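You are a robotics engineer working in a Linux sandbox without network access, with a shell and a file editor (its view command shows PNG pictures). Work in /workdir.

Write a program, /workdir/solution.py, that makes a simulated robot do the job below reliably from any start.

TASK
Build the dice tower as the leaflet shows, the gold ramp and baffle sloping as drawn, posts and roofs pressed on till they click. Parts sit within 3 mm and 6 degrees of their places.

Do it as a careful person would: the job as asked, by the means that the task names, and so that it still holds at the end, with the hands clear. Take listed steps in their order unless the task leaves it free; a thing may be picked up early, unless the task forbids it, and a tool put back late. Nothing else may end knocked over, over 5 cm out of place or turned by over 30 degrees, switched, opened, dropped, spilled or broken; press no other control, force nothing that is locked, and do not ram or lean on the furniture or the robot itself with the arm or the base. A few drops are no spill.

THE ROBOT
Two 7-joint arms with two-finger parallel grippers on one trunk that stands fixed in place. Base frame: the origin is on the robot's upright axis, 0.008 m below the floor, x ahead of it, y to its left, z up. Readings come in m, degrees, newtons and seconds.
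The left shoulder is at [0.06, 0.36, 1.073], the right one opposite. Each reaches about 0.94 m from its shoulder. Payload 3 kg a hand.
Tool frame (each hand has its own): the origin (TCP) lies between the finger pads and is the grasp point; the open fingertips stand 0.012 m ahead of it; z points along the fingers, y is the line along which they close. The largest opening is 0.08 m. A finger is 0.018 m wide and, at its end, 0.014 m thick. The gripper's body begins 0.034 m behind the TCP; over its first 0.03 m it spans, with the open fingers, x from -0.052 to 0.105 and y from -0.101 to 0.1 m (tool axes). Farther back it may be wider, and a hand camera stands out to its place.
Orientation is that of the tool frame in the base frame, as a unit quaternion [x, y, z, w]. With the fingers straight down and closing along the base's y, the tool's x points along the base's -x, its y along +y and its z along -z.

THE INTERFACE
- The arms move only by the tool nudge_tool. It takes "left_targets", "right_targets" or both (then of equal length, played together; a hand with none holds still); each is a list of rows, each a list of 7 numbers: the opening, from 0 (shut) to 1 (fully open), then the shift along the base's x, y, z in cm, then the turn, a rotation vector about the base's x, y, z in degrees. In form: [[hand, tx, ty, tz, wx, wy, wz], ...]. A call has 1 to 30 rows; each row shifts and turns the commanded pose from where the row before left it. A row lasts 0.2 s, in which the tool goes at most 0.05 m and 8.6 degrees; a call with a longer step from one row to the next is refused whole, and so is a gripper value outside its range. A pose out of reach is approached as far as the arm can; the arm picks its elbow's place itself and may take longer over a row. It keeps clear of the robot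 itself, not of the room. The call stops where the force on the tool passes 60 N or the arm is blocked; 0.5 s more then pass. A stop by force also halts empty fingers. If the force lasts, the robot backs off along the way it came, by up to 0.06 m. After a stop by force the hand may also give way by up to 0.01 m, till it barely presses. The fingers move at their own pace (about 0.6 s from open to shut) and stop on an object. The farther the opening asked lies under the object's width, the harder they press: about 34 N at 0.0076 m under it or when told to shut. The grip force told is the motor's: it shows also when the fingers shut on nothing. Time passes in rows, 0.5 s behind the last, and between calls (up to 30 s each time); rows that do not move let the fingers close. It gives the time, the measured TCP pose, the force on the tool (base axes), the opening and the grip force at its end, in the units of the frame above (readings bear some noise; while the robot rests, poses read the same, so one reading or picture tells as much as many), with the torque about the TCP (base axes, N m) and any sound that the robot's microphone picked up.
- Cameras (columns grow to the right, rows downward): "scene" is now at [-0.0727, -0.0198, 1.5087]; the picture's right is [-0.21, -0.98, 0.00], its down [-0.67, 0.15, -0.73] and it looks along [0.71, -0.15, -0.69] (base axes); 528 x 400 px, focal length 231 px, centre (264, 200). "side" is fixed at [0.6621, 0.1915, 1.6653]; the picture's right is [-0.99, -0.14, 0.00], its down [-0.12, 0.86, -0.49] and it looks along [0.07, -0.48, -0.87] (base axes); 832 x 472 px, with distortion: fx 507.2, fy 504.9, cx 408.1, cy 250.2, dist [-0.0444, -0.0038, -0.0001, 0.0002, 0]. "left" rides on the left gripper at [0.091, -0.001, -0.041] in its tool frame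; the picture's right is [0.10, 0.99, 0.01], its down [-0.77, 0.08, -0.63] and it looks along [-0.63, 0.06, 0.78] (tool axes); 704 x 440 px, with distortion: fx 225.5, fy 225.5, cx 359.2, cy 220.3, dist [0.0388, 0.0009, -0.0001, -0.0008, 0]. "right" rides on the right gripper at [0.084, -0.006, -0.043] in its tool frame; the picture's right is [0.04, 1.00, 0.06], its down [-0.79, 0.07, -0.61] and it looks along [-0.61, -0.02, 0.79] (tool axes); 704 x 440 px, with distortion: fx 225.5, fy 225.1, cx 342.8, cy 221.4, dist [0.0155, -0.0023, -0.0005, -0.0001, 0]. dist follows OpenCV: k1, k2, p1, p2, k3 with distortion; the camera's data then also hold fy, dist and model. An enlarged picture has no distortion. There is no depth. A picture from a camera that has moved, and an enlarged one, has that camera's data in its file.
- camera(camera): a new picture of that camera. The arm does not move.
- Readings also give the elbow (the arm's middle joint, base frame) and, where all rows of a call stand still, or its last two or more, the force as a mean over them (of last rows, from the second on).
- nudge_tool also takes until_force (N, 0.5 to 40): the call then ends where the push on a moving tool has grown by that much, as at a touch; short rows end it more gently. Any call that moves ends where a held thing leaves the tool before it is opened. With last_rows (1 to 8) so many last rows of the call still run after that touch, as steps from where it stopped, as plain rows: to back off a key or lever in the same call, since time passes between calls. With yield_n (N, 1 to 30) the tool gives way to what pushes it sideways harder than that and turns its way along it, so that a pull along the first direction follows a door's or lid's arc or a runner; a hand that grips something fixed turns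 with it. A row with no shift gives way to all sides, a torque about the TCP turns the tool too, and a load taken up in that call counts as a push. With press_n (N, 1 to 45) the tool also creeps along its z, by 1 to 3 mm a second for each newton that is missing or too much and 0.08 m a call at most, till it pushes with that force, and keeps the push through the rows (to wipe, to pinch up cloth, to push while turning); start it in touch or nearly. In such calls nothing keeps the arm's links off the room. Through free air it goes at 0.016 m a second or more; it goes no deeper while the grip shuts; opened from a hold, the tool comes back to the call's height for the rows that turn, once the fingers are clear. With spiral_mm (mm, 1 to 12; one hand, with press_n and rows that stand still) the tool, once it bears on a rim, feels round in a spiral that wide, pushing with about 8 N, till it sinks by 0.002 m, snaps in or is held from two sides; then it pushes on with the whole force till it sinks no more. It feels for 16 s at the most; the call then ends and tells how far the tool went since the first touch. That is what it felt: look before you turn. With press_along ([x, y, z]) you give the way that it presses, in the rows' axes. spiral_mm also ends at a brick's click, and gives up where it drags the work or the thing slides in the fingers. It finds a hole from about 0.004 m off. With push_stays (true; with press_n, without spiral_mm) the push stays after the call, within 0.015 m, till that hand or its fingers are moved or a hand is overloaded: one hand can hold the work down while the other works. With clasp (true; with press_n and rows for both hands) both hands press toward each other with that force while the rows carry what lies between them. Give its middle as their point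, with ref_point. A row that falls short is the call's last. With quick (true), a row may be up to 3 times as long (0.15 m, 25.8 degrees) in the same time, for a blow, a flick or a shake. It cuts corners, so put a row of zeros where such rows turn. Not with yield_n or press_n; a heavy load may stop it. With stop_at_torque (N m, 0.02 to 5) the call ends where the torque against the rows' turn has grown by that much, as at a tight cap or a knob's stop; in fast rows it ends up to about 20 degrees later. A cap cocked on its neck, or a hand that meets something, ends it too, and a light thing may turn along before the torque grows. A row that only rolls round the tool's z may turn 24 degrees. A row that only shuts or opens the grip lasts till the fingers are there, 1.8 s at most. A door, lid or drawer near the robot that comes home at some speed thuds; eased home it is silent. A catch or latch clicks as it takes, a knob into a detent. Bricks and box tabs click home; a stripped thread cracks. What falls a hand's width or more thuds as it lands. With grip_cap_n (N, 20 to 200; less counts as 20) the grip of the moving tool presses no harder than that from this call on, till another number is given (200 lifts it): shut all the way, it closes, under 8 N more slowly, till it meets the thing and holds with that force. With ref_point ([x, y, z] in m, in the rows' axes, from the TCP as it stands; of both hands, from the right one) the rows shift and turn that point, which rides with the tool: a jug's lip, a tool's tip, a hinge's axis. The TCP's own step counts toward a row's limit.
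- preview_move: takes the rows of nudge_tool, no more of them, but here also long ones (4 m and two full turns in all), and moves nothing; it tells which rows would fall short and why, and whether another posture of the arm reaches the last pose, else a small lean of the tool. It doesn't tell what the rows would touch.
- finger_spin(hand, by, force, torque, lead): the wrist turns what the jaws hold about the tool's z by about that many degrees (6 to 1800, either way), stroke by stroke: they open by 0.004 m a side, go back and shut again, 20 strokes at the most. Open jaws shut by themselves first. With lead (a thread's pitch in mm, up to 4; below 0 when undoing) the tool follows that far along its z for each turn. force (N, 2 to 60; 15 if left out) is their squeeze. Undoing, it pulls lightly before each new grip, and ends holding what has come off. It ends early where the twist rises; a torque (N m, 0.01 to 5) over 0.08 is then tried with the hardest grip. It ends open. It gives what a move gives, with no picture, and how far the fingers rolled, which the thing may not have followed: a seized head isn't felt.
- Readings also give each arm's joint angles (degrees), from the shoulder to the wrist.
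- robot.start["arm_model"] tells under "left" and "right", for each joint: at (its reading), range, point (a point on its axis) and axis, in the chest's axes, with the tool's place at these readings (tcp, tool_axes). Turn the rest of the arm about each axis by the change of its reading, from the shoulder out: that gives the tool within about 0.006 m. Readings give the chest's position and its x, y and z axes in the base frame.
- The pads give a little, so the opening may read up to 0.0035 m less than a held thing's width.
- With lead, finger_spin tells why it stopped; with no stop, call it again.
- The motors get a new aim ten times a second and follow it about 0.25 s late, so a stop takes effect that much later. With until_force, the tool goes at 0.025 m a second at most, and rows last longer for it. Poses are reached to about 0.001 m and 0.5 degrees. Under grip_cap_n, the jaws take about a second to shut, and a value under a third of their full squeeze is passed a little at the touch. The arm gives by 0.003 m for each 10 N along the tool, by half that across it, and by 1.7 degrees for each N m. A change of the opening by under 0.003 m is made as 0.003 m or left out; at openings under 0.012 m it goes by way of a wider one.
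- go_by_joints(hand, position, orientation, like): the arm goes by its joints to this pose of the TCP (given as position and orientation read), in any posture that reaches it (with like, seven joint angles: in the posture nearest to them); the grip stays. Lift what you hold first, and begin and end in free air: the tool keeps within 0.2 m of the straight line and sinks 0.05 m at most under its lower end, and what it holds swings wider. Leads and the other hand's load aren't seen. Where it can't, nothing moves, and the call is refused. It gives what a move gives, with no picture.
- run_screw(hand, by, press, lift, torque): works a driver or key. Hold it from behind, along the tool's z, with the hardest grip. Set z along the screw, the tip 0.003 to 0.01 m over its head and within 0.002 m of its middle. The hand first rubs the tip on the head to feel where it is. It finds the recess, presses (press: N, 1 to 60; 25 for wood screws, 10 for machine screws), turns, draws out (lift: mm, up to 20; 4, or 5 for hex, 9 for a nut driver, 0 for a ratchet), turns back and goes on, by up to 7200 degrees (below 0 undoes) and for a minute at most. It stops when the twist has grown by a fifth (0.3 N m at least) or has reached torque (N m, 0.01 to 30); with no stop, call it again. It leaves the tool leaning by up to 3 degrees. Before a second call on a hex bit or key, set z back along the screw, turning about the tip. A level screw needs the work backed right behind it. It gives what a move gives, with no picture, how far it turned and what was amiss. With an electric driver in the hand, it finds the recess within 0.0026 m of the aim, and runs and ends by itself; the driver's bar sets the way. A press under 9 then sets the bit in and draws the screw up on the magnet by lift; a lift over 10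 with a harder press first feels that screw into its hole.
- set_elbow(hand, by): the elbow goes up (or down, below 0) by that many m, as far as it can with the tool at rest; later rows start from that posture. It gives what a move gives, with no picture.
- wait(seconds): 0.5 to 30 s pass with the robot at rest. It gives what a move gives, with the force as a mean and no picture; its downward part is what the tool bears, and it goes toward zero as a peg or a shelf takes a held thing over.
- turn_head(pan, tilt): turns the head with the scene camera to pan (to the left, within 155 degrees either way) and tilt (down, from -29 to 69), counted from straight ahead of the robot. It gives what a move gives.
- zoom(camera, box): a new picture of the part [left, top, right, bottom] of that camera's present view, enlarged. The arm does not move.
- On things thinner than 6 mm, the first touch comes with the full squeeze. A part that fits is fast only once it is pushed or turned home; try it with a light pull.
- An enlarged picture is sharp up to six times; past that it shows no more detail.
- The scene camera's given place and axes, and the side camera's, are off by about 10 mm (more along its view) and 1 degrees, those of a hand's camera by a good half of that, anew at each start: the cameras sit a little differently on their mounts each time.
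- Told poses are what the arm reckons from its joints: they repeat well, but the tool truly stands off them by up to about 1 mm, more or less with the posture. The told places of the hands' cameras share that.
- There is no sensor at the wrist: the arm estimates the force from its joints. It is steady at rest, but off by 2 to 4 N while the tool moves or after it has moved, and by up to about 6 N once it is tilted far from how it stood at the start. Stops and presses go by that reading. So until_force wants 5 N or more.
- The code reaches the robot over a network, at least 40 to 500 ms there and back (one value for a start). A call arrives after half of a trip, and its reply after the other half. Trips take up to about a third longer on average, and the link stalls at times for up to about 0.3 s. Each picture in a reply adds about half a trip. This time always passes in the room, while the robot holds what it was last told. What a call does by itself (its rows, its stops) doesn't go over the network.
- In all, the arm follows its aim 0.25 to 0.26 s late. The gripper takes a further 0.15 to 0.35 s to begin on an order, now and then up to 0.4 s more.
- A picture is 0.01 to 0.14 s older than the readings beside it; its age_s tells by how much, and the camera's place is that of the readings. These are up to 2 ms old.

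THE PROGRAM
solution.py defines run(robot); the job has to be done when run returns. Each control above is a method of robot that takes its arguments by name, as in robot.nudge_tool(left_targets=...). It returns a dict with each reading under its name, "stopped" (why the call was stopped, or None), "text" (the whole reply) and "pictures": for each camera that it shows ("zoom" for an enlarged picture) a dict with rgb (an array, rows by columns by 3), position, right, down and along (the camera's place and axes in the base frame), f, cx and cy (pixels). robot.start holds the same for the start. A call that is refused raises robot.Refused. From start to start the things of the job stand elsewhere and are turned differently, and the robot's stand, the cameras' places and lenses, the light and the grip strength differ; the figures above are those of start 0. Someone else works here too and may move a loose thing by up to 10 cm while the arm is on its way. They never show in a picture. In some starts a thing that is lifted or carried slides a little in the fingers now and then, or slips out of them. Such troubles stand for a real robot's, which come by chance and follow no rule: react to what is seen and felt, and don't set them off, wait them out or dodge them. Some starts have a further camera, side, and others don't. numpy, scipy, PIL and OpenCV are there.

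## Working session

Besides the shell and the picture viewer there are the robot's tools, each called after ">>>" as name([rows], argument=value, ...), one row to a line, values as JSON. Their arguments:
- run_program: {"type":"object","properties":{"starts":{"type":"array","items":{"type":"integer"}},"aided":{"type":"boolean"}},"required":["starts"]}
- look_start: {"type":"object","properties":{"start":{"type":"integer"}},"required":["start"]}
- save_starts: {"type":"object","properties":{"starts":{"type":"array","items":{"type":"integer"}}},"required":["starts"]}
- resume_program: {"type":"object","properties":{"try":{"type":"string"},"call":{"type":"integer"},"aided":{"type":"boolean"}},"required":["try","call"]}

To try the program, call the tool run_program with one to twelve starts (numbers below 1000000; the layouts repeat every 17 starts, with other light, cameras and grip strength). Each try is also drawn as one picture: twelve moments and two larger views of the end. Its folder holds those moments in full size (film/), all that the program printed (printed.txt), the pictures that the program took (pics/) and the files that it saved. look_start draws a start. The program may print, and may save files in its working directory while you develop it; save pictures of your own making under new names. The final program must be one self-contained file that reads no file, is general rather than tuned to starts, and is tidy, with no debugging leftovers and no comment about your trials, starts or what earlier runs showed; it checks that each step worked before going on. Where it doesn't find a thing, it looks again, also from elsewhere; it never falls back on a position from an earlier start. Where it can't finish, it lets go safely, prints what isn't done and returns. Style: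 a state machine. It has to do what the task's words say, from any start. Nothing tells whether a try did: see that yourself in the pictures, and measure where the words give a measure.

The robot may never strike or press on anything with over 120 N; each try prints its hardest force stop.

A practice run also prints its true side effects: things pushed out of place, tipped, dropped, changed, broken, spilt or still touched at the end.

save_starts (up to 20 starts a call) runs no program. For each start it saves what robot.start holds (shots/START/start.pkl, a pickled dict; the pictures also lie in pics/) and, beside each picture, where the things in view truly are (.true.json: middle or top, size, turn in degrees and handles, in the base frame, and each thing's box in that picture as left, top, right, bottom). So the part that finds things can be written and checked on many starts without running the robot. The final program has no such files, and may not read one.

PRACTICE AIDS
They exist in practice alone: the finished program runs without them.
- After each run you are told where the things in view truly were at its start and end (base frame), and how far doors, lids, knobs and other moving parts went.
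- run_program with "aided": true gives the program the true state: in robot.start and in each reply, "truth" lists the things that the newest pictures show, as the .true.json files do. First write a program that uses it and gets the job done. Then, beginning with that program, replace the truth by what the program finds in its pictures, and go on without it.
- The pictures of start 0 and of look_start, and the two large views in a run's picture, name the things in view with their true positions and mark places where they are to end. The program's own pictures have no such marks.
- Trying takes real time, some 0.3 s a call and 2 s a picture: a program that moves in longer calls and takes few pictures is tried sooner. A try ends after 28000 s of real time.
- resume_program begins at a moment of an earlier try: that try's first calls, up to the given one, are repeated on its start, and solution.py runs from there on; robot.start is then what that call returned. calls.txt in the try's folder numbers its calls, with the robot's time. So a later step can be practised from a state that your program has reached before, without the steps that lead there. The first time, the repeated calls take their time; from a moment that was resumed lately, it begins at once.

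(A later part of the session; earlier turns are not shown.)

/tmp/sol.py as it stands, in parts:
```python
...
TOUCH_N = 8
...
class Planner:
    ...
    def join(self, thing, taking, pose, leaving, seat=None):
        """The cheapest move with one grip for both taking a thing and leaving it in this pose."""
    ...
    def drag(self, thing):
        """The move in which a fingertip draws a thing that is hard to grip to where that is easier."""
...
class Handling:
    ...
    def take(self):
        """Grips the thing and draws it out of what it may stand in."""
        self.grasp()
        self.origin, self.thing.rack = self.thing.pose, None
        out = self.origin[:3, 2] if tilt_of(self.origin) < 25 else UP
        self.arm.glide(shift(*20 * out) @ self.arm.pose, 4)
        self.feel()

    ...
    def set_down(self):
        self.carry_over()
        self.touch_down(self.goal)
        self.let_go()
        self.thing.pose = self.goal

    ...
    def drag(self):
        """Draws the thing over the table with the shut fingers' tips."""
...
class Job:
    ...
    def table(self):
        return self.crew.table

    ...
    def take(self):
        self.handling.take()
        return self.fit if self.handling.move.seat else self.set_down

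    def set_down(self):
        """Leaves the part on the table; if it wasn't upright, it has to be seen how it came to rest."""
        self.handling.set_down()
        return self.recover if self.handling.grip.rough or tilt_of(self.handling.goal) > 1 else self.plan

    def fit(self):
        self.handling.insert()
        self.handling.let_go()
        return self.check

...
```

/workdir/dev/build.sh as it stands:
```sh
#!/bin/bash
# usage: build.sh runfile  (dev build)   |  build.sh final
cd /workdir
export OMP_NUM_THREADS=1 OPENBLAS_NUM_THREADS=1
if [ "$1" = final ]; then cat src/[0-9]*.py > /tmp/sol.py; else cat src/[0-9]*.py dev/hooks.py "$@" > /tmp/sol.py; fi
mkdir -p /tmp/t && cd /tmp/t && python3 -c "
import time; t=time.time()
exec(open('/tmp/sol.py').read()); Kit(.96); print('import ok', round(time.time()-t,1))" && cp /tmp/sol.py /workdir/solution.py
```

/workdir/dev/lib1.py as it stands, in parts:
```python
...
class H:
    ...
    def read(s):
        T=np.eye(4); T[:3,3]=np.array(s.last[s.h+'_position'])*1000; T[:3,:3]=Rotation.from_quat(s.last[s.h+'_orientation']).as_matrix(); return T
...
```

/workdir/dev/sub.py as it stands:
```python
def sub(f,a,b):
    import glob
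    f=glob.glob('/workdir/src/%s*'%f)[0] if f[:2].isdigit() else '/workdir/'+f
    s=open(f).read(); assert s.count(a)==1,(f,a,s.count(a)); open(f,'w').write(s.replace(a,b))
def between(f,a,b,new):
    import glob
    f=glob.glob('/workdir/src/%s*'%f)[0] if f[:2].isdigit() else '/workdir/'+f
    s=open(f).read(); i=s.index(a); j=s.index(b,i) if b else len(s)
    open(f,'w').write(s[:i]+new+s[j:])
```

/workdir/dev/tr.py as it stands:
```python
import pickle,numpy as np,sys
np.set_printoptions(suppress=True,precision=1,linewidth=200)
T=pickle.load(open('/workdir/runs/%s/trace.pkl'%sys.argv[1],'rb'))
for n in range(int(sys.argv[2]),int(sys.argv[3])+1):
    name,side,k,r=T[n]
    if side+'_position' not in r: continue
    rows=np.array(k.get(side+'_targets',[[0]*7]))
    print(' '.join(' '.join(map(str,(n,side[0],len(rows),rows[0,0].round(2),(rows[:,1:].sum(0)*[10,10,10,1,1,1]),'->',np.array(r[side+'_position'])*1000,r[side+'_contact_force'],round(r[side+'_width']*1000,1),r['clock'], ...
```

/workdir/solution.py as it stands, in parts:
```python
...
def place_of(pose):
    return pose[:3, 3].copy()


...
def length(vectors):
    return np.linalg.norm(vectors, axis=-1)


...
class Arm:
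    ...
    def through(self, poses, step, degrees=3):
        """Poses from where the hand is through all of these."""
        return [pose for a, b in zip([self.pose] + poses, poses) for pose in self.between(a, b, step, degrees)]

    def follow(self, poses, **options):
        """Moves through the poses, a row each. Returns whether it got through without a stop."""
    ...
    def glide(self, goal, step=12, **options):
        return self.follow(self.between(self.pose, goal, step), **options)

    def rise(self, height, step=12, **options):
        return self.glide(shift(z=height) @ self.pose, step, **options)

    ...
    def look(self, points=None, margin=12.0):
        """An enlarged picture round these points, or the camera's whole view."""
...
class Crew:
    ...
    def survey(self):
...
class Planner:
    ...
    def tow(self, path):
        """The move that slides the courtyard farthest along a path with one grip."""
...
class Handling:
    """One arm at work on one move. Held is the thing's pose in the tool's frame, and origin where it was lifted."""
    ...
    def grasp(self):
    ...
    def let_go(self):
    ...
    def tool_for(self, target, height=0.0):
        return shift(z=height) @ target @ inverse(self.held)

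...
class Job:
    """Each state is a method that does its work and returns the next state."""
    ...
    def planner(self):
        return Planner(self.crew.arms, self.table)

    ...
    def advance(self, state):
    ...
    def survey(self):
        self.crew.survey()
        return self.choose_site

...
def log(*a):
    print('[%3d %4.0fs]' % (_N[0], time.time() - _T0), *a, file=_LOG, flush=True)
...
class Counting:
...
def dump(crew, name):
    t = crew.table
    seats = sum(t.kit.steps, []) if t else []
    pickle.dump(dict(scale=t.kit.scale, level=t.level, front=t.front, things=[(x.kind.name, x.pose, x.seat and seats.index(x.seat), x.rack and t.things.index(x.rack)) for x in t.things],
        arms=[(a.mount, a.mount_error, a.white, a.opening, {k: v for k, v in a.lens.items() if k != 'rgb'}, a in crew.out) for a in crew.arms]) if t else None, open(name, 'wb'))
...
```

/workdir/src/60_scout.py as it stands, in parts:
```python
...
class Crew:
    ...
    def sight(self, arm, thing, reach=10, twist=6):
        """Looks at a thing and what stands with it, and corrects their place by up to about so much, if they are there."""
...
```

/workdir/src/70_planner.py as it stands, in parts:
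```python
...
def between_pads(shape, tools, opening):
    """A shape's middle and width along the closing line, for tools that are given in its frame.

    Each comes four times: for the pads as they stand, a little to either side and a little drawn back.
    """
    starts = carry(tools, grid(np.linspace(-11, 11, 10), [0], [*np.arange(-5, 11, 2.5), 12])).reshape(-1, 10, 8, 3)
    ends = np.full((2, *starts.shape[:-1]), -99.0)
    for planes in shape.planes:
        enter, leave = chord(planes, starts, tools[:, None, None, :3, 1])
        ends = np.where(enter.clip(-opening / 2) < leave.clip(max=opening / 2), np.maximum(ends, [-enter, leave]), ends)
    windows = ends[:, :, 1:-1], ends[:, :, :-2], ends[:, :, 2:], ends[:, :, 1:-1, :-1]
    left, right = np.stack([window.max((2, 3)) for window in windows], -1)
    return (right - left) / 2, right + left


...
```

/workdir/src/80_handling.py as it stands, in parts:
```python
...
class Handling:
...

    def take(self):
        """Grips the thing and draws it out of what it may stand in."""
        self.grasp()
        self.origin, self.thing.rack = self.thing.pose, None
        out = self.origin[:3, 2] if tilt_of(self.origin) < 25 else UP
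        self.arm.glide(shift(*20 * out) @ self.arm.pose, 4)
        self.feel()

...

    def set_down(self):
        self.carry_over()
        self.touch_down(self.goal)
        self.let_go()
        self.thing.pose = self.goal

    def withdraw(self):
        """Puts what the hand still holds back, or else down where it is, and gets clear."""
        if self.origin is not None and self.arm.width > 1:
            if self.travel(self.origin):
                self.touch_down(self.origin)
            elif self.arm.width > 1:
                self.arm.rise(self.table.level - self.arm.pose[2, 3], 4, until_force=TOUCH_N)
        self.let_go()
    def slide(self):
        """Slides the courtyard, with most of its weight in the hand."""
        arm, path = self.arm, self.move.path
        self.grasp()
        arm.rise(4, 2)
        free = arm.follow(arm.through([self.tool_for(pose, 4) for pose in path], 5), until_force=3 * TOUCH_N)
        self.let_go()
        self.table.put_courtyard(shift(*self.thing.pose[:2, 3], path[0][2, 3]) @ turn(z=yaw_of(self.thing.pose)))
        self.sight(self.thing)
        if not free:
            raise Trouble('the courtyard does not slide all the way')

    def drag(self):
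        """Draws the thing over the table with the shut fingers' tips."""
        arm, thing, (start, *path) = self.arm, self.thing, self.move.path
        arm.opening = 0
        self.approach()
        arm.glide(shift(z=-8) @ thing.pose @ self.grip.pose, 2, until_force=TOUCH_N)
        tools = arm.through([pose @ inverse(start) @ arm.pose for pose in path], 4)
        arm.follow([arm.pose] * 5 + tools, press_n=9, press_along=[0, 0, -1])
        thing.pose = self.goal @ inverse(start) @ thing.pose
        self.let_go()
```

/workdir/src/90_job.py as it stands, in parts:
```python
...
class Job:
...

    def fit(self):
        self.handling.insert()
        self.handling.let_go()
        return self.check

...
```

```bash
cd /workdir && cat > /tmp/sl.py <<'P'
import pickle,glob,numpy as np,re
np.set_printoptions(suppress=True,precision=0,linewidth=200)
for d in sorted(glob.glob('runs/02[1-6]*')):
    try: T=pickle.load(open(d+'/trace.pkl','rb'))
    except OSError: continue
    out=[]
    for n,(name,side,k,r) in T.items():
        if name!='nudge_tool' or k.get('until_force') not in (16,24): continue
        rows=np.array(k[side+'_targets'])
        if rows[0,0]==0 and 0.002<r[side+'_width']<0.008 and np.linalg.norm(rows[:,1:3].sum(0))>2 and abs(rows[:,3].sum())<.6:
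            out.append('%d n%d d%s F%s T%s z%.0f %s'%(n,len(rows),(rows[:,1:].sum(0)*[10,10,10,1,1,1])[[0,1,5]],np.array(r[side+'_contact_force']),np.array(r[side+'_torque'])*10,r[side+'_position'][2]*1000,'STOP '+re.sub(r'\D+',' ',r['stopped'])[:14] if r['stopped'] else ''))
    if out: print(d[5:],re.sub(' +',' ',' | '.join(out)))
P
python3 /tmp/sl.py; grep -n "force" runs/026_start12/log.txt | head -5 | cut -c1-400
```

```text
021_start20 97 n30 d[-123. 26. -0.] F[-2. 0. 1.] T[ 2. -2. -2.] z758 | 98 n30 d[-44. 122. -36.] F[-0. -1. -3.] T[ 3. 1. -2.] z758 | 99 n17 d[ -4. 69. -17.] F[-2. -1. -4.] T[ 4. -1. -4.] z758 | 162 n13 d[ -2. -40. 0.] F[-2. 1. -0.] T[ 4. -3. 0.] z756 
021_start22 75 n30 d[-50. 15. 55.] F[-0. -2. -3.] T[ 1. -2. 2.] z776 | 76 n22 d[-16. 84. 28.] F[ 0. -1. -4.] T[-0. -1. 1.] z775 
021_start23 93 n30 d[-71. 82. -45.] F[-1. -2. -2.] T[ 0. -0. 0.] z771 | 94 n30 d[-55. 108. -45.] F[-2. -2. -0.] T[ 3. -2. 0.] z771 | 95 n17 d[-3. 64. -0.] F[-2. -3. 0.] T[ 5. -1. -1.] z771 
021_start25 91 n30 d[-107. 57. -42.] F[-0. -1. -1.] T[ 1. -1. 0.] z757 | 92 n29 d[-53. 117. -40.] F[-1. 1. -4.] T[ 1. -0. 2.] z757 
021_start27 98 n30 d[-96. 49. -52.] F[-0. 0. -5.] T[ 1. 1. -1.] z762 | 99 n30 d[-47. 111. -37.] F[-0. -0. -6.] T[2. 2. 0.] z762 
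021_start28 97 n30 d[ 89. -19. 58.] F[ 1. 0. -4.] T[-3. -0. 3.] z769 | 98 n30 d[-47. 79. 47.] F[ 0. -0. -4.] T[ 0. -4. -1.] z770 | 99 n30 d[-83. 57. -37.] F[-0. 0. -5.] T[-3. -4. 0.] z770 | 100 n5 d[-0. 20. 0.] F[ 1. -0. -4.] T[-3. -2. 2.] z769 
021_start29 83 n30 d[-112. 24. -37.] F[ 1. -1. -8.] T[-1. 4. 0.] z759 | 84 n30 d[-88. 49. -25.] F[ 1. -1. -8.] T[-0. 4. 0.] z759 | 85 n28 d[-49. 110. -35.] F[ 0. -0. -7.] T[2. 4. 1.] z761 
021_start30 87 n30 d[-70. 71. -56.] F[ 0. -3. -0.] T[ 1. -3. -2.] z768 | 88 n19 d[-36. 80. -35.] F[ 4. -2. -1.] T[ 6. 4. -0.] z768 
021_start31 79 n30 d[-113. 31. -39.] F[-1. 0. -7.] T[-1. 4. 0.] z759 | 80 n30 d[-88. 90. -56.] F[-1. -1. -6.] T[2. 3. 0.] z760 | 81 n14 d[-10. 59. -17.] F[-2. -1. -6.] T[ 4. 2. -0.] z760 
021_start32 99 n30 d[-100. -1. -7.] F[ 1. 2. -5.] T[-3. 4. 2.] z775 | 100 n30 d[-74. 107. -30.] F[-1. 0. -3.] T[-2. 1. 2.] z775 | 101 n23 d[-10. 97. -22.] F[-0. -0. -3.] T[1. 0. 3.] z775 
021_start43 81 n30 d[-114. 39. -51.] F[ 2. -1. -7.] T[1. 2. 1.] z760 | 82 n30 d[-86. 79. -39.] F[ 2. -1. -1.] T[-1. -1. -2.] z760 | 83 n29 d[-32. 120. -30.] F[-0. -2. 0.] T[ 9. 0. -1.] z760 
023_start1 86 n30 d[-57. -96. 38.] F[ 1. 1. -2.] T[-2. -1. -3.] z763 
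023_start11 96 n30 d[ -3. -83. 63.] F[-3. 3. -7.] T[0. 1. 3.] z769 | 97 n30 d[-56. 4. 42.] F[-2. -1. -5.] T[-4. -6. -2.] z770 | 98 n30 d[-78. 97. -37.] F[ 0. 2. -5.] T[-4. 0. 2.] z770 | 99 n16 d[-11. 56. -0.] F[ 1. 1. -10.] T[-2. 3. -2.] z770 
023_start12 81 n30 d[-108. 25. -38.] F[ 2. -1. 0.] T[ 0. -4. -3.] z758 | 82 n30 d[-94. 54. -27.] F[ 2. -4. 2.] T[-3. -5. -4.] z758 | 83 n25 d[-46. 97. -33.] F[-3. 1. 1.] T[-2. -1. -3.] z758 STOP 23 
023_start13 79 n30 d[-69. 71. -55.] F[ 0. -2. 1.] T[4. 2. 0.] z770 | 80 n19 d[-36. 80. -35.] F[ 3. -2. 1.] T[8. 1. 1.] z770 
023_start3 89 n30 d[-103. 6. 0.] F[ 2. -1. -7.] T[1. 8. 1.] z759 | 90 n30 d[-58. 114. -24.] F[ 0. -1. -6.] T[ 4. 5. -0.] z760 | 91 n21 d[ -9. 98. -28.] F[ 2. -1. -7.] T[6. 4. 0.] z759 
023_start6 123 n30 d[-113. 28. -23.] F[-2. 0. -0.] T[-0. -0. -5.] z768 STOP 4 | 161 n30 d[-108. 28. -23.] F[ 2. -0. -2.] T[ 1. 1. -2.] z770 | 162 n30 d[-80. 94. -52.] F[-4. 1. -1.] T[ 3. 1. -5.] z770 STOP 13 | 197 n30 d[-43. 117. -38.] F[-4. 1. -1.] T[ 1. 2. -3.] z770 STOP 17 | 230 n22 d[ -5. 85. -15.] F[-1. 1. 1.] T[ 4. 1. -0.] z770 STOP 3 | 267 n12 d[-10. 45. -15.] F[-1. 1. 1.] T[4. 2. 1.] z770 STOP 7 | 301 n7 d[-4. 28. -8.] F[ 2. -4. -4.] T[ 1. 1. -1.] z770 
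023_start9 98 n30 d[-115. 40. -51.] F[-4. -2. 1.] T[ 2. 0. -1.] z760 STOP 11 | 165 n30 d[-105. 57. -49.] F[ 4. -3. -1.] T[-6. -2. -2.] z761 | 166 n30 d[-75. 86. -37.] F[-0. -4. 0.] T[-2. -4. -2.] z761 | 167 n24 d[-19. 93. -19.] F[ 0. 2. -0.] T[8. 3. 2.] z761 STOP 11 | 200 n17 d[-7. 57. -8.] F[-6. 4. 1.] T[-6. 1. -3.] z760 STOP 17 
026_start12 348 n30 d[ 13. -128. 45.] F[-2. 2. -6.] T[-1. -2. 3.] z763 STOP 30 60 | 385 n26 d[ 56. -103. 37.] F[-3. 2. -9.] T[-4. 1. -1.] z763 
7:[348  646s]    ! stopped in row 30 (left hand): the force on the tool passed its limit at 60 N (the readings are from after the stop); the commanded pose is now the measured one
33:[404  829s]    ! stopped in row 10 (right hand): the force on the tool changed by as much as was asked; 
40:[426  948s]    ! stopped in row 8 (right hand): the force on the tool changed by as much as was asked; 
47:[442 1065s]    ! stopped in row 11 (right hand): the force on the tool changed by as much as was asked; 
51:[453 1086s]    ! stopped in row 4 (right hand): the force on the tool changed by as much as was asked; 
```

```bash
cd /workdir && cp solution.py /tmp/solution_resume.py && cat > dev/x_slide.py <<'P'
def run(robot):
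    robot = Counting(robot)
    job = _SAVE['job'] = Job(robot); crew = _SAVE['crew'] = job.crew
    try:
        crew.survey(); t = crew.table; state = job.choose_site
        while state.__name__ != 'slide': state = job.advance(state)
        move = job.planner.tow(job.path); h = job.handling = Handling(crew, move); arm = h.arm; h.grasp(); path = move.path
        for lift in (0.5, 0.5, 4, 4, 12, 12, 12, 12, 4, 0.5):
            arm.glide(h.tool_for(path[0], lift), 2)
            poses = arm.through([h.tool_for(p, lift) for p in path], 5); stops = 0
            while poses and stops < 6:
                if arm.follow(poses, until_force=12): break
                stops += 1; k = int(np.argmin([length(place_of(p) - place_of(arm.pose)) for p in poses])); poses = poses[k + 1:]
            arm.look(); tr = [x for x in _SAVE['truth'] if 'court' in x['name'] or 'tower' in x['name']]
            log('PASS lift', lift, 'stops', stops, 'w', arm.width, [(x['name'], x['centre'], x['tilt']) for x in tr]); print(lift, stops, [x['tilt'] for x in tr], end='; ')
            path = path[::-1]
            if arm.width < 1: break
        arm.rise(-10, 2, until_force=8); h.let_go()
    except Exception as e:
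        log(traceback.format_exc()); print(repr(e))
    pickle.dump(_SAVE['trace'], open('trace.pkl', 'wb')); pickle.dump(_SAVE['views'], open('views.pkl', 'wb'))
P
dev/build.sh dev/x_slide.py && (export OMP_NUM_THREADS=1 OPENBLAS_NUM_THREADS=1; nohup python3 dev/t_site.py 0 1 2 3 4 5 6 7 8 9 10 11 12 13 14 15 16 > /tmp/site.txt 2>&1 &)
```

```text
import ok 3.0
```

>>> run_program(starts=[6,9,12], aided=true)

```text
start 6: the program ran to its end; ended at 504 s after 181 calls; force stops 1, the hardest at 66 N; side effects: none; picture: runs/027_start6/film.png
truly, at the start (base frame, m): tower courtyard middle [0.728, -0.226, 0.761], turned -96.0 degrees; dice ramp middle [0.844, 0.102, 0.762], turned -86.0 degrees; gate wall middle [0.816, 0.019, 0.775], turned -96.0 degrees; window wall middle [0.73, 0.028, 0.775], turned -96.0 degrees; plain wall middle [0.771, -0.449, 0.775], turned 84.0 degrees; window wall middle [0.728, -0.444, 0.775], turned -96.0 degrees; plain wall middle [0.684, -0.44, 0.775], turned -96.0 degrees; window wall middle [0.86, 0.015, 0.775], turned 84.0 degrees; plain wall middle [0.814, -0.453, 0.775], turned 84.0 degrees; window wall middle [0.773, 0.023, 0.775], turned 84.0 degrees; dice baffle middle [0.73, 0.2, 0.761], turned -107.0 degrees; battlement crown middle [0.799, -0.568, 0.756], turned -115.0 degrees; grooved post middle [0.72, -0.072, 0.814], turned -96.0 degrees; grooved post middle [0.763, -0.076, 0.814], turned -96.0 degrees; grooved post middle [0.807, -0.08, 0.814], turned -96.0 degrees; grooved post middle [0.85, -0.085, 0.814], turned -96.0 degrees
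truly, at the end (base frame, m): tower courtyard middle [0.623, -0.064, 0.761], turned 174.0 degrees; dice ramp middle [0.844, 0.102, 0.762], turned -86.0 degrees; gate wall middle [0.816, 0.019, 0.775], turned -96.0 degrees; window wall middle [0.73, 0.028, 0.775], turned -96.0 degrees; plain wall middle [0.771, -0.449, 0.775], turned 84.0 degrees; window wall middle [0.728, -0.444, 0.775], turned -96.0 degrees; plain wall middle [0.684, -0.44, 0.775], turned -96.0 degrees; window wall middle [0.86, 0.015, 0.775], turned 84.0 degrees; plain wall middle [0.814, -0.453, 0.775], turned 84.0 degrees; window wall middle [0.773, 0.023, 0.775], turned 84.0 degrees; dice baffle middle [0.73, 0.2, 0.761], turned -107.0 degrees; battlement crown middle [0.799, -0.568, 0.756], turned -115.0 degrees; grooved post middle [0.72, -0.072, 0.814], turned -96.0 degrees; grooved post middle [0.763, -0.076, 0.814], turned -96.0 degrees; grooved post middle [0.807, -0.08, 0.814], turned -96.0 degrees; grooved post middle [0.85, -0.085, 0.814], turned -96.0 degrees
0.5 6 [0]; 0.5 6 [0]; 4 0 [3]; 4 5 [0]; 12 0 [1]; 12 6 [0]; 12 6 [0]; 12 6 [0]; 4 6 [0]; 0.5 6 [0];

start 9: the program ran to its end; ended at 587 s after 165 calls; force stops 1, the hardest at 61 N; side effects: none; picture: runs/027_start9/film.png
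truly, at the start (base frame, m): tower courtyard middle [0.789, -0.15, 0.751], turned -62.0 degrees; dice ramp middle [0.833, 0.278, 0.752], turned -81.0 degrees; gate wall middle [0.756, -0.371, 0.765], turned -89.0 degrees; window wall middle [0.712, -0.371, 0.765], turned -89.0 degrees; plain wall middle [0.752, 0.099, 0.765], turned -89.0 degrees; window wall middle [0.708, 0.099, 0.765], turned -89.0 degrees; plain wall middle [0.796, 0.1, 0.765], turned -89.0 degrees; window wall middle [0.8, -0.37, 0.765], turned -89.0 degrees; plain wall middle [0.84, 0.1, 0.765], turned -89.0 degrees; window wall middle [0.844, -0.37, 0.765], turned -89.0 degrees; dice baffle middle [0.686, 0.217, 0.751], turned -116.0 degrees; battlement crown middle [0.813, -0.528, 0.745], turned -39.0 degrees; grooved post middle [0.709, -0.001, 0.804], turned -89.0 degrees; grooved post middle [0.753, -0.001, 0.804], turned -89.0 degrees; grooved post middle [0.797, 0.0, 0.804], turned -89.0 degrees; grooved post middle [0.841, 0.0, 0.804], turned -89.0 degrees
truly, at the end (base frame, m): tower courtyard middle [0.79, -0.147, 0.751], turned -62.0 degrees; dice ramp middle [0.833, 0.278, 0.752], turned -81.0 degrees; gate wall middle [0.756, -0.371, 0.765], turned -89.0 degrees; window wall middle [0.712, -0.371, 0.765], turned -89.0 degrees; plain wall middle [0.752, 0.099, 0.765], turned -89.0 degrees; window wall middle [0.708, 0.099, 0.765], turned -89.0 degrees; plain wall middle [0.796, 0.1, 0.765], turned -89.0 degrees; window wall middle [0.8, -0.37, 0.765], turned -89.0 degrees; plain wall middle [0.84, 0.1, 0.765], turned -89.0 degrees; window wall middle [0.844, -0.37, 0.765], turned -89.0 degrees; dice baffle middle [0.686, 0.217, 0.751], turned -116.0 degrees; battlement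 crown middle [0.813, -0.528, 0.745], turned -39.0 degrees; grooved post middle [0.709, -0.001, 0.804], turned -89.0 degrees; grooved post middle [0.753, -0.001, 0.804], turned -89.0 degrees; grooved post middle [0.797, 0.0, 0.804], turned -89.0 degrees; grooved post middle [0.841, 0.0, 0.804], turned -89.0 degrees
0.5 6 [0]; 0.5 6 [0]; 4 0 [0]; 4 0 [1]; 12 0 [1]; 12 0 [1]; 12 0 [1]; 12 0 [1]; 4 0 [1]; 0.5 0 [1];

start 12: the program ran to its end; ended at 514 s after 157 calls; force stops 2, the hardest at 65 N; side effects: none; picture: runs/027_start12/film.png
truly, at the start (base frame, m): tower courtyard middle [0.828, -0.161, 0.749], turned -83.0 degrees; dice ramp middle [0.911, 0.165, 0.75], turned -76.0 degrees; gate wall middle [0.791, -0.403, 0.762], turned -91.0 degrees; window wall middle [0.708, -0.401, 0.762], turned -91.0 degrees; plain wall middle [0.833, -0.404, 0.762], turned 89.0 degrees; window wall middle [0.75, -0.402, 0.762], turned -91.0 degrees; plain wall middle [0.761, 0.068, 0.762], turned -91.0 degrees; window wall middle [0.844, 0.066, 0.762], turned -91.0 degrees; plain wall middle [0.72, 0.069, 0.762], turned -91.0 degrees; window wall middle [0.803, 0.067, 0.762], turned 89.0 degrees; dice baffle middle [0.72, 0.211, 0.749], turned -129.0 degrees; battlement crown middle [0.63, -0.521, 0.744], turned -96.0 degrees; grooved post middle [0.717, -0.031, 0.799], turned -91.0 degrees; grooved post middle [0.759, -0.032, 0.799], turned -91.0 degrees; grooved post middle [0.8, -0.033, 0.799], turned -91.0 degrees; grooved post middle [0.842, -0.034, 0.799], turned -91.0 degrees
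truly, at the end (base frame, m): tower courtyard middle [0.618, -0.078, 0.749], turned -180.0 degrees; dice ramp middle [0.911, 0.165, 0.75], turned -76.0 degrees; gate wall middle [0.791, -0.403, 0.762], turned -91.0 degrees; window wall middle [0.708, -0.401, 0.762], turned -91.0 degrees; plain wall middle [0.833, -0.404, 0.762], turned 89.0 degrees; window wall middle [0.75, -0.402, 0.762], turned -91.0 degrees; plain wall middle [0.761, 0.068, 0.762], turned -91.0 degrees; window wall middle [0.844, 0.066, 0.762], turned -91.0 degrees; plain wall middle [0.72, 0.069, 0.762], turned -91.0 degrees; window wall middle [0.803, 0.067, 0.762], turned 89.0 degrees; dice baffle middle [0.72, 0.211, 0.749], turned -129.0 degrees; battlement crown middle [0.63, -0.521, 0.744], turned -96.0 degrees; grooved post middle [0.717, -0.031, 0.799], turned -91.0 degrees; grooved post middle [0.759, -0.032, 0.799], turned -91.0 degrees; grooved post middle [0.8, -0.033, 0.799], turned -91.0 degrees; grooved post middle [0.842, -0.034, 0.799], turned -91.0 degrees
0.5 6 [0]; 0.5 6 [0]; 4 6 [0]; 4 1 [3]; 12 0 [7]; 12 0 [7]; 12 0 [6]; 12 1 [5]; 4 6 [0]; 0.5 6 [0];
```

```bash
cd /workdir && for s in 6 9 12; do echo == $s; grep -E "PASS|limit|left the|leaves|heard" runs/027_start$s/log.txt | cut -c1-170; done; python3 dev/tr.py 027_start9 96 118; cat /tmp/site.txt | cut -c1-420
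```

```text
== 6
[100  428s] PASS lift 0.5 stops 6 w 5.8999999999999995 [('tower courtyard', [0.654, -0.162, 0.761], 0)]
[110  467s] PASS lift 0.5 stops 6 w 5.8999999999999995 [('tower courtyard', [0.685, -0.183, 0.761], 0)]
[116  498s] PASS lift 4 stops 0 w 6.2 [('tower courtyard', [0.614, -0.057, 0.767], 3)]
[124  526s] PASS lift 4 stops 5 w 5.8999999999999995 [('tower courtyard', [0.729, -0.226, 0.762], 0)]
[129  546s] PASS lift 12 stops 0 w 6.2 [('tower courtyard', [0.614, -0.06, 0.762], 1)]
[137  564s] PASS lift 12 stops 6 w 5.8999999999999995 [('tower courtyard', [0.639, -0.152, 0.761], 0)]
[148  607s] PASS lift 12 stops 6 w 5.8999999999999995 [('tower courtyard', [0.679, -0.184, 0.762], 0)]
[159  645s] PASS lift 12 stops 6 w 5.7 [('tower courtyard', [0.621, -0.075, 0.762], 0)]
[161  655s]    ! stopped in row 7 (right hand): the force on the tool passed its limit at 66 N (the readings are from after the stop); the commanded pose is now the measu
[168  664s] PASS lift 4 stops 6 w 5.8999999999999995 [('tower courtyard', [0.644, -0.117, 0.761], 0)]
[177  685s] PASS lift 0.5 stops 6 w 5.8999999999999995 [('tower courtyard', [0.623, -0.064, 0.761], 0)]
== 9
[101  580s] PASS lift 0.5 stops 6 w 5.8999999999999995 [('tower courtyard', [0.71, -0.129, 0.751], 0)]
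[103  593s]    ! stopped in row 16 (right hand): the force on the tool passed its limit at 61 N (the readings are from after the stop); the commanded pose is now the meas
[110  604s] PASS lift 0.5 stops 6 w 5.8999999999999995 [('tower courtyard', [0.655, -0.104, 0.751], 0)]
[119  655s] PASS lift 4 stops 0 w 5.8999999999999995 [('tower courtyard', [0.611, -0.001, 0.759], 0)]
[125  677s] PASS lift 4 stops 0 w 5.8999999999999995 [('tower courtyard', [0.79, -0.147, 0.756], 1)]
[131  698s] PASS lift 12 stops 0 w 5.8999999999999995 [('tower courtyard', [0.61, -0.002, 0.765], 1)]
[137  719s] PASS lift 12 stops 0 w 5.8999999999999995 [('tower courtyard', [0.79, -0.147, 0.764], 1)]
[143  740s] PASS lift 12 stops 0 w 5.8999999999999995 [('tower courtyard', [0.609, -0.002, 0.765], 1)]
[149  763s] PASS lift 12 stops 0 w 5.8999999999999995 [('tower courtyard', [0.79, -0.148, 0.765], 1)]
[155  787s] PASS lift 4 stops 0 w 5.8999999999999995 [('tower courtyard', [0.609, -0.004, 0.756], 1)]
[161  812s] PASS lift 0.5 stops 0 w 5.8999999999999995 [('tower courtyard', [0.789, -0.147, 0.753], 1)]
== 12
[ 90  625s] PASS lift 0.5 stops 6 w 5.8999999999999995 [('tower courtyard', [0.661, -0.127, 0.749], 0)]
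[ 99  656s] PASS lift 0.5 stops 6 w 5.8999999999999995 [('tower courtyard', [0.638, -0.102, 0.749], 0)]
[101  665s]    ! stopped in row 5 (right hand): the force on the tool passed its limit at 65 N (the readings are from after the stop); the commanded pose is now the measu
[105  670s]    ! stopped in row 1 (right hand): the force on the tool passed its limit at 60 N (the readings are from after the stop); the commanded pose is now the measu
[108  673s] PASS lift 4 stops 6 w 5.8999999999999995 [('tower courtyard', [0.686, -0.122, 0.749], 0)]
[115  706s] PASS lift 4 stops 1 w 6.6 [('tower courtyard', [0.829, -0.16, 0.752], 3)]
[120  724s] PASS lift 12 stops 0 w 7.4 [('tower courtyard', [0.61, -0.064, 0.756], 7)]
[125  742s] PASS lift 12 stops 0 w 7.8 [('tower courtyard', [0.83, -0.163, 0.756], 7)]
[130  761s] PASS lift 12 stops 0 w 7.0 [('tower courtyard', [0.61, -0.065, 0.754], 6)]
[136  779s] PASS lift 12 stops 1 w 6.6 [('tower courtyard', [0.831, -0.161, 0.753], 5)]
[145  809s] PASS lift 4 stops 6 w 5.5 [('tower courtyard', [0.618, -0.075, 0.749], 0)]
[153  824s] PASS lift 0.5 stops 6 w 5.8999999999999995 [('tower courtyard', [0.618, -0.079, 0.749], 0)]
96 r 30 0.0 [-103.8 64.9 0.3 -0.1 0. -44.1] -> [ 700.7 -192.6 760.3] [-3.8, -0.1, -1.7] 5.9 337.0 long as the tool got
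97 r 30 0.0 [-98.2 70.9 0.2 -0.1 0.1 -42.2] -> [ 695.9 -190.1 760. ] [-5.4, 0.9, 0.0] 5.9 338.5 long as the tool got
98 r 30 0.0 [-95.7 71.9 0.5 -0.1 0.1 -41.5] -> [ 679.6 -173.8 759.7] [-4.4, 0.6, -0.2] 5.9 340.8 long as the tool got
99 r 30 0.0 [-92. 76.9 0.8 -0. 0.2 -41.5] -> [ 671.8 -166.6 759.7] [-2.9, 0.9, -1.2] 5.9 342.4 long as the tool got
100 r 30 0.0 [-88.1 76.8 0.8 -0.1 0.1 -40.1] -> [ 658.7 -159.1 759.7] [-3.8, -0.7, -1.1] 5.9 344.4 long as the tool got
102 r 30 0.0 [-28.3 52.3 0.2 -0.2 -0.1 -16.4] -> [ 629.2 -122.8 759. ] [-18.3, -33.1, 6.6] 5.9 351.5
103 r 30 0.0 [-28.3 52.3 0.2 -0.1 -0.1 -16.4] -> [ 607.7 -103.4 757.6] [-4.9, -1.7, -2.0] 5.9 355.3 now the measured one
104 r 30 0.0 [-50.9 129.3 2.9 0. -0.2 -36.1] -> [ 604.8 -100.6 757.4] [-5.4, -2.2, 1.2] 5.9 356.7 long as the tool got
105 r 30 0.0 [-48. 123.1 3.1 -0.3 -0.2 -35.1] -> [603.7 -98.9 757.5] [-4.7, 0.0, -0.1] 5.9 358.0 long as the tool got
106 r 30 0.0 [-46.9 118.1 3. -0.3 -0.2 -34.6] -> [602. -97. 757.3] [-13.9, -4.3, 1.3] 5.9 359.4 long as the tool got
107 r 30 0.0 [-43.6 112. 3.2 -0.1 -0. -31.6] -> [601.2 -96.2 757.1] [-4.9, -2.5, 0.1] 5.9 360.6 long as the tool got
108 r 30 0.0 [-41.1 106.9 3.4 -0. -0.1 -29.4] -> [600.3 -95. 757.2] [-5.1, -1.4, -0.9] 5.9 361.9 long as the tool got
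109 r 30 0.0 [ 81.3 -80.6 3.3 -0.1 -0.1 39.4] -> [ 595.4 -108.7 757.4] [2.9, -2.2, -2.0] 5.9 364.0 long as the tool got
111 r 30 0.0 [ 53. -27.2 1.8 -0. 0.1 23.3] -> [ 648.9 -135.1 759.5] [-1.5, -1.3, -7.4] 5.9 371.2
112 r 30 0.0 [ 53. -27.2 1.8 -0. 0.1 23.3] -> [ 702.6 -162.7 765.7] [0.5, 1.3, -15.6] 5.9 378.1
113 r 30 0.0 [ 53. -27.2 1.8 0. 0.1 23.3] -> [ 757.2 -188.9 768.8] [-2.1, -0.1, -15.4] 5.9 385.0
114 r 20 0.0 [ 35.4 -18.1 1.2 0. 0.1 15.6] -> [ 792.8 -207.4 770.8] [-1.3, -0.2, -15.9] 5.9 389.7
115 r 30 0.0 [-114.2 35. -6.8 0.3 0.5 -50. ] -> [ 679.5 -171.9 764.5] [-0.2, -0.5, -14.6] 5.9 397.2
116 r 30 0.0 [-91. 75.5 0. 0. 0. -42. ] -> [588.9 -96.8 764.9] [0.4, -2.1, -14.9] 5.9 403.9
117 r 30 0.0 [-30.8 119.5 0. 0. -0. -28.5] -> [558.6 22. 765. ] [0.2, -0.9, -15.4] 5.9 410.7
118 r 2 0.0 [-0. 6.7 0. 0. 0. 0. ] -> [558.1 28.7 764.6] [-0.5, -0.3, -14.6] 5.9 411.8
0 path 9 tow8/0 | ra:R-16/5 po:R+0/0 po:R+0/0 po:R+0/0 po:R+5/0 ga:R+0/0 pl:R+0/0 pl:R+0/0 pl:Re-15/5 ba:R-5/3 wi:R+0/0 wi:R+0/0 wi:R+0/0 wi:R+10/1 cr:R+0/0 ro:R+0/0 ro:R+0/0 ro:R+0/0 ro:R-36/16 27s 8s
1 path 20 tow19/4 | ra:L-16/3 po:L+0/0 po:L+0/0 po:L+5/0 po:L+15/2 ga:L+0/0 pl:L+0/0 pl:R+0/0 pl:R+0/0 ba:L+5/3 wi:L+0/0 wi:R+0/0 wi:L+10/1 wi:Re+10/5 cr:R+0/0 ro:R+0/0 ro:R+0/0 ro:R+0/0 ro:R-24/8 46s 20s
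2 path 16 tow15/1 | ra:L+0/0 po:L+0/0 po:L+0/0 po:L+0/0 po:L+5/0 ga:R+0/1 pl:L+0/0 pl:L+0/0 pl:Re-25/8 ba:L-5/3 wi:L+0/0 wi:L+0/0 wi:R+0/0 wi:Re+15/3 cr:R+0/0 ro:R+0/0 ro:R+0/0 ro:R+12/1 ro:R-36/19 72s 20s
3 path 27 ro:R+0/12 ro:R+0/12 tow26/0 | ra:L+0/4 po:R+0/0 po:R+5/0 po:R+10/1 po:R+20/3 ga:Le+15/5 pl:L+0/0 pl:R+0/0 pl:L+0/1 ba:L-5/2 wi:R+0/0 wi:R+0/0 wi:R+0/1 wi:Le+25/8 cr:R+0/0 ro:R+0/0 ro:R+0/0 ro:R+0/0 ro:R+0/0 66s 23s
```

```bash
cd /workdir && cat > /tmp/e.py <<'P'
exec(open('/workdir/dev/sub.py').read())
sub('80','''        """Slides the courtyard, with most of its weight in the hand."""
        arm, path = self.arm, self.move.path
        self.grasp()
        arm.rise(4, 2)
        free = arm.follow(arm.through([self.tool_for(pose, 4) for pose in path], 5), until_force=3 * TOUCH_N)
''','''        """Slides the courtyard. The hand bears most of its weight, and rises as it sags in the fingers."""
        arm, path = self.arm, self.move.path
        self.grasp()
        arm.rise(5, 2)
        tools = [self.tool_for(pose, lift) for pose, lift in zip(path, np.linspace(5, 11, len(path)))]
        free = arm.follow(arm.through(tools, 5), until_force=3 * TOUCH_N)
        arm.rise(-15, 2, until_force=TOUCH_N)
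''')
between('90','    def drag(self):','    def take(self):','''    def drag(self):
        self.handling.drag()
        return self.review

''')
between('90','    def set_down(self):','    def fit(self):','''    def set_down(self):
        self.handling.set_down()
        return self.review

    def review(self):
        """Looks at a part that was left on the table. One that wasn't upright may have rolled, so it is sought."""
        thing = self.handling.thing
        if self.handling.grip.rough or not thing.stands:
            return self.recover
        self.handling.sight(thing)
        return self.plan

''')
sub('70','ends[:, :, 1:-1, :-1]','ends[:, :, 1:-1, :-2]')
P
python3 /tmp/e.py; cat dev/t_rescue.py; cat /tmp/site.txt | cut -c1-330
```

```text
_args=__import__('sys').argv[1:]; __import__('sys').argv[1:]=[]
exec(open('/workdir/dev/t_site.py').read())
C=pickle.load(open('/workdir/dev/cases.pkl','rb'))
def scene(k):
    if '_' in str(k):
        t=table_of(k); x=max(t.loose(*t.kit.parts),key=lambda x:tilt_of(x.pose)); x.stray=True; return t,x
    c=C[int(k)]; first=[x for x in C if x['run']==c['run']][0]
    now=table_from(c['table']); x0=now.things[c['index']]
    M=metas(c['run']); n=max(n for n in M if n<first['views'][0]); t=table_from(M[n]['table'])
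    prev=table_from(M[max(n for n in M if n<c['views'][0])]['table']); was=prev.things[c['index']]
    x=min(t.loose(x0.kind),key=lambda y:length(y.middle-was.middle)); home=x.middle; x.pose,x.rack,x.stray=x0.pose,None,True
    pts=carry(x.pose,x.kind.shape.points); sh=t.kit.courtyard.shape
    if min(sh.distance(carry(inverse(p),pts)).min() for p in (c['site'],t.courtyard.pose))>2: t.put_courtyard(c['site'])
    for r in t.loose(t.kit.roof):
        if r is not x and sh.distance(carry(inverse(t.courtyard.pose),[r.middle]))[0]<15: r.pose=shift(0,-260)@r.pose
    while t.open_seats()[0].kind is not x.kind: t.put_in(t.loose(t.open_seats()[0].kind)[0],t.open_seats()[0])
    for y in sorted(t.loose(x.kind),key=lambda y:y.middle[0]):
        if y is not x and y.middle[0]<home[0]-5:
            t.put_in(y,min(t.open_seats(),key=lambda s:-(t.courtyard.pose@s.pose)[0,3]))
    return t,x
def rescue(t,x,pics=None):
    out=[]; aside=False
    for _ in range(12):
        if x.seat: return out
        t0=time.time(); m=next((m for m in Planner(arms,t).proposals() if m.arm),None)
        if pics is not None: print('  ',m and say(m),'%.0fs'%(time.time()-t0),flush=True); pics.append(topmap(t,k=.5))
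        if m is None:
            if aside: break
            aside=True; path=Sites(Planner(arms,t)).path_aside([x]); p=path
            while len(p)>1:
                m=Planner(arms,t).tow(p); out.append('>aside%d/%.0f'%(len(m.path or []),m.cost))
                if not m.arm: break
                p=p[len(m.path)-1:]; t.put_courtyard(p[0])
            continue
        out.append(('*' if m.thing is x else '')+say(m)[0 if m.thing.kind is not x.kind else 3:]+('' if m.seat else '>drag%d'%len(m.path) if not m.grip.width else '>snatch%.0f'%tilt_of(m.goal) if m.grip.rough else '>%.0f'%tilt_of(m.goal)))
        m.thing.rack=None
        if m.seat: t.put_in(m.thing,m.seat)
        else:
            m.thing.pose=m.goal
            y=m.thing
            if (1<tilt_of(m.goal)<45 or m.grip.rough) and not m.path:
                ax=m.goal[:3,abs(m.goal[2,:3]).argmax()]; ax=ax*np.sign(ax[2]); p=about(y.middle,turn(*unit(np.cross(ax,UP))*np.degrees(np.arccos(min(ax[2],1)))))@m.goal
                if y.kind.name=='roof' and tilt_of(p)>45: p=shift(*y.middle)@turn(z=np.degrees(np.arctan2(p[1,2],p[0,2])))@y.kind.rests[-1]
                y.pose=p; y.pose=shift(z=t.level-y.corners[:,2].min())@p
                if m.grip.rough and not aside:
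                    path=Sites(Planner(arms,t)).best_path(); t.put_courtyard(path[-1])
                    if len(path)>1: out.append('>slide')
    return out+['STUCK']
if _args:
  for k in ([k for k in range(len(C)) if C[k]['ok'] and k%2==int(_args[1])] if _args[:1]==['half'] else _args):
    t,x=scene(k); t0=time.time(); pics=[] if _args[0]!='half' else None
    if tilt_of(x.pose)<3 and _args[0]=='half': continue
    head='%s %s t%.0f h%.0f r%.0f:'%(k,x.kind.name[:2],tilt_of(x.pose),x.middle[2]-t.level,min(length((x.middle-a.shoulder)[:2]) for a in arms))
    print(head,*[s for s in rescue(t,x,pics) if s[0] in '*S' or '>' in s],'%.0fs'%(time.time()-t0),flush=True)
    if pics: pickle.dump(pics,open('/tmp/pics_%s.pkl'%k,'wb'))
0 path 9 tow8/0 | ra:R-16/5 po:R+0/0 po:R+0/0 po:R+0/0 po:R+5/0 ga:R+0/0 pl:R+0/0 pl:R+0/0 pl:Re-15/5 ba:R-5/3 wi:R+0/0 wi:R+0/0 wi:R+0/0 wi:R+10/1 cr:R+0/0 ro:R+0/0 ro:R+0/0 ro:R+0/0 ro:R-36/16 27s 8s
1 path 20 tow19/4 | ra:L-16/3 po:L+0/0 po:L+0/0 po:L+5/0 po:L+15/2 ga:L+0/0 pl:L+0/0 pl:R+0/0 pl:R+0/0 ba:L+5/3 wi:L+0/0 wi:R+0/0 wi:L+10/1 wi:Re+10/5 cr:R+0/0 ro:R+0/0 ro:R+0/0 ro:R+0/0 ro:R-24/8 46s 20s
2 path 16 tow15/1 | ra:L+0/0 po:L+0/0 po:L+0/0 po:L+0/0 po:L+5/0 ga:R+0/1 pl:L+0/0 pl:L+0/0 pl:Re-25/8 ba:L-5/3 wi:L+0/0 wi:L+0/0 wi:R+0/0 wi:Re+15/3 cr:R+0/0 ro:R+0/0 ro:R+0/0 ro:R+12/1 ro:R-36/19 72s 20s
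3 path 27 ro:R+0/12 ro:R+0/12 tow26/0 | ra:L+0/4 po:R+0/0 po:R+5/0 po:R+10/1 po:R+20/3 ga:Le+15/5 pl:L+0/0 pl:R+0/0 pl:L+0/1 ba:L-5/2 wi:R+0/0 wi:R+0/0 wi:R+0/1 wi:Le+25/8 cr:R+0/0 ro:R+0/0 ro:R+0/0 ro:R+0/0 ro:R+0/0 66s 23s
```

```bash
cd /workdir && ps aux | grep t_site | head -3; export OMP_NUM_THREADS=1 OPENBLAS_NUM_THREADS=1; nohup python3 dev/t_rescue.py half 0 > /tmp/res0.txt 2>&1 & sleep 560; cat /tmp/site.txt | tail -n +5 | cut -c1-330; cat /tmp/res0.txt
```

```text
agent    10514  0.0  0.0   4320  2660 ?        S    04:10   0:00 grep t_site
4 path 4 ro:R+0/12 tow3/0 | po:R+0/13>aside0 po:R+0/13>aside0 po:R+0/13>aside0 po:R+0/13>aside0 po:R+0/12>aside0 po:R+0/12>aside0 po:R+0/12>aside0 po:R+0/12>aside0 po:R+0/12>aside0 po:R+0/12>aside0 po:R+0/12>aside0 po:R+0/12>aside0 po:R+0/12>aside0 po:R+0/12>aside0 po:R+0/12>aside0 po:R+0/12>aside0 po:R+0/12>aside0 po:R+0/12>asi
5 path 18 tow17/0 | ra:L-38/9>drag[-28.  53.] ra:L-16/3 po:R+0/0 po:R+0/0 po:R+5/0 po:R+10/1 ga:R+0/0 pl:R+0/0 pl:R+0/0 pl:R+10/2 ba:L+5/3 wi:R+0/0 wi:R+0/0 wi:R+20/4 wi:Re+25/9 cr:R+0/0 ro:R+0/0 ro:R+0/0 ro:R+0/0 ro:R+0/1 41s 15s
6 path 22 ro:R+0/13 tow21/0 | ra:L+29/6>drag[-18.   8.] ra:L+16/16>aside0 ra:L+0/0 po:R+0/0 po:R+0/0 po:R+10/1 po:R+15/2 ga:Le+15/5 pl:R+0/0 pl:R+0/0 pl:R+0/0 ba:L-5/2 wi:R+0/0 wi:L+0/0 wi:L+10/1 wi:Le+30/8 cr:R+0/0 ro:R+0/0 ro:R+0/0 ro:R+0/0 ro:R+12/2 38s 22s
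7 path 1 | ra:R-29/9>drag[-86.  51.] ra:R+8/2 po:R+0/0 po:R+0/0 po:R+0/0 po:R+0/0 ga:R+0/1 pl:R+0/1 pl:R+0/1 pl:R+10/4 ba:R-5/3 wi:R+0/0 wi:R+0/0 wi:R+0/0 wi:R+0/0 cr:R+0/0 ro:R+0/0 ro:R+0/0 ro:R+0/0 ro:R+12/1 29s 12s
8 path 16 tow15/0 | ra:L+29/6>drag[-60.   4.] ra:L+8/1 po:R+0/0 po:R+0/0 po:R+5/0 po:R+15/2 ga:R+0/0 pl:L+0/0 pl:R+0/0 pl:L+0/0 ba:L-5/2 wi:R+0/0 wi:R+0/0 wi:L+10/2 wi:Le+20/5 cr:R+0/1 ro:R+0/0 ro:R+0/0 ro:R+0/0 ro:R+12/3 39s 17s
9 path 24 tow23/3 | ra:L+8/1 po:R+0/0 po:R+5/0 po:R-15/1 po:R+25/4 ga:R+0/0 pl:L+0/0 pl:L+0/1 pl:Le-15/5 ba:L-5/2 wi:L+0/0 wi:R+0/0 wi:R+0/0 wi:R+0/1 cr:R+0/0 ro:R+0/0 ro:R+0/0 ro:R+0/0 ro:R-24/5 39s 14s
10 path 14 tow13/0 | ra:L-33/19>drag[-69.  40.] ra:L+16/3 po:L+0/0 po:L+0/0 po:L+10/1 po:L+15/2 ga:L+0/0 pl:L+0/0 pl:R+0/0 pl:L+0/2 ba:L-5/2 wi:R+0/0 wi:L+0/0 wi:R+0/1 wi:Re+15/3 cr:R+0/0 ro:R+0/0 ro:R+0/0 ro:R+0/0 ro:R+12/1 41s 16s
11 path 31 ro:R+0/12 tow30/2 | ra:R+16/3 po:R+0/0 po:L+5/0 po:L+15/2 po:L+25/4 ga:R+0/2 pl:Le+0/3 pl:Le+0/3 pl:L+0/1 ba:L+5/2 wi:R+0/0 wi:R+0/0 wi:R+0/0 wi:Le+15/3 cr:R+0/0 ro:L+0/0 ro:R+0/0 ro:R+0/0 ro:R+0/0 42s 13s
0 pl t90 h6 r681: *R-3/3>snatch90 *Le+45/19 41s
6 po t78 h31 r731: *R-60/13 1s
8 cr t43 h41 r674: *R+20/2 0s
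10 pl t3 h27 r677: *L+0/1 1s
12 ro t90 h12 r633: *R-70/28>15 *R+0/0 65s
14 po t90 h23 r746: pl:Re+15/45>0 ga:Re-35/53>0 wi:Le+25/48>0 *L+50/11 13s
16 wi t100 h10 r736: *Re-35/12>snatch89 *Le+40/16 40s
20 wi t90 h2 r678: *Re-90/59>90 *Re+45/15 23s
22 po t90 h8 r737: *R+40/13 3s
24 pl t67 h24 r755: *Re-50/13 12s
30 po t90 h8 r661: *R-90/28>90 *R+45/11 6s
34 po t90 h24 r820: *R+84/2>snatch89 *R-90/25>90 *R+45/11 63s
36 wi t90 h2 r663: *Le+45/15 15s
40 wi t11 h34 r731: *L-10/0 1s
46 pl t16 h36 r766: *L+10/2 1s
48 ba t13 h25 r669: *Le+4/1>snatch9 >slide *R+5/2 32s
50 wi t90 h2 r588: *Le+40/16 16s
60 po t100 h18 r642: *R+50/14 4s
64 po t90 h9 r637: *R+35/12 4s
66 pl t90 h2 r606: *Re-90/61>90 *Re+45/16 28s
70 pl t92 h36 r781: *R+2/1>snatch91 *Re+40/16 37s
74 po t90 h23 r700: *R-80/34>90 *R+45/11 6s
76 wi t91 h35 r660: *R+4/0>snatch94 *Re+45/15 35s
```

```bash
cd /workdir && grep -n "def review" src/90_job.py && grep -n "linspace(5, 11" src/80_handling.py; ps aux | grep -E "t_site|t_rescue" | grep -v grep | cut -c1-60,150-220; tail -n +13 /tmp/site.txt | cut -c1-330; tail -n +24 /tmp/res0.txt; grep -n "^def " dev/off.py
```

```text
94:    def review(self):
224:        tools = [self.tool_for(pose, lift) for pose, lift in zip(path, np.linspace(5, 11, len(path)))]
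agent    10380 90.1  5.4 531120 223160 ?       R    03:55  2/t_site.py 0 1 2 3 4 5 6 7 8 9 10 11 12 13 14 15 16
12 path 24 tow23/1 | ra:L-33/14>drag[-44.  67.] ra:L+16/4 po:R+0/0 po:R+5/0 po:R+10/1 po:R+20/3 ga:R+0/0 pl:L+0/0 pl:L+0/0 pl:R+0/1 ba:L-5/2 wi:R+0/0 wi:R+0/0 wi:L+10/2 wi:Le+15/5 cr:R+0/0 ro:R+0/0 ro:R+0/0 ro:R+0/0 ro:R-24/6 35s 14s
13 path 13 tow12/0 | ra:L+16/2 po:R+0/0 po:R+0/0 po:R+5/0 po:R+15/2 ga:R+0/0 pl:R+0/0 pl:L+0/2 pl:Le-20/6 ba:L-10/3 wi:L+0/0 wi:R+0/0 wi:R+0/0 wi:L+0/0 cr:R+0/0 ro:R+0/0 ro:R+0/0 ro:R+0/0 ro:R+12/1 38s 12s
14 path 21 tow20/1 | ra:L+0/1 po:R+0/0 po:R+0/0 po:R+5/0 po:R+15/1 ga:Re-30/12 pl:R+0/0 pl:R+0/1 pl:L+0/0 ba:L-5/2 wi:R+0/0 wi:R+0/0 wi:R+10/1 wi:Le+15/4 cr:R+0/0 ro:R+0/0 ro:R+0/0 ro:R+0/0 ro:R+12/1 39s 13s
10:def rundir(r): return r if r.startswith('/') else '/workdir/runs/'+r
11:def metas(r): return {m['n']:m for m in pickle.load(open(rundir(r)+'/views.pkl','rb'))}
12:def picfile(r,n): return glob.glob(rundir(r)+'/pics/%03d_*.png'%n)[0]
13:def view_of(r,n,M=None):
16:def table_of(r,name='table.pkl'):
19:def table_from(d):
28:def draw(v,pairs=(),others=(),col=(255,0,0),im=None):
37:def fake_arms(): return [Arm(_R,'right'),Arm(_R,'left')]
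38:def layout(n): return table_from(pickle.load(open('/workdir/dev/tables/%d.pkl'%n,'rb')))
39:def say(m):
43:def topmap(t,extra=(),k=0.7,label=''):
58:def shown(r,ns,cols=3,out='/tmp/v.png',overlay=True,k=1.0):
```

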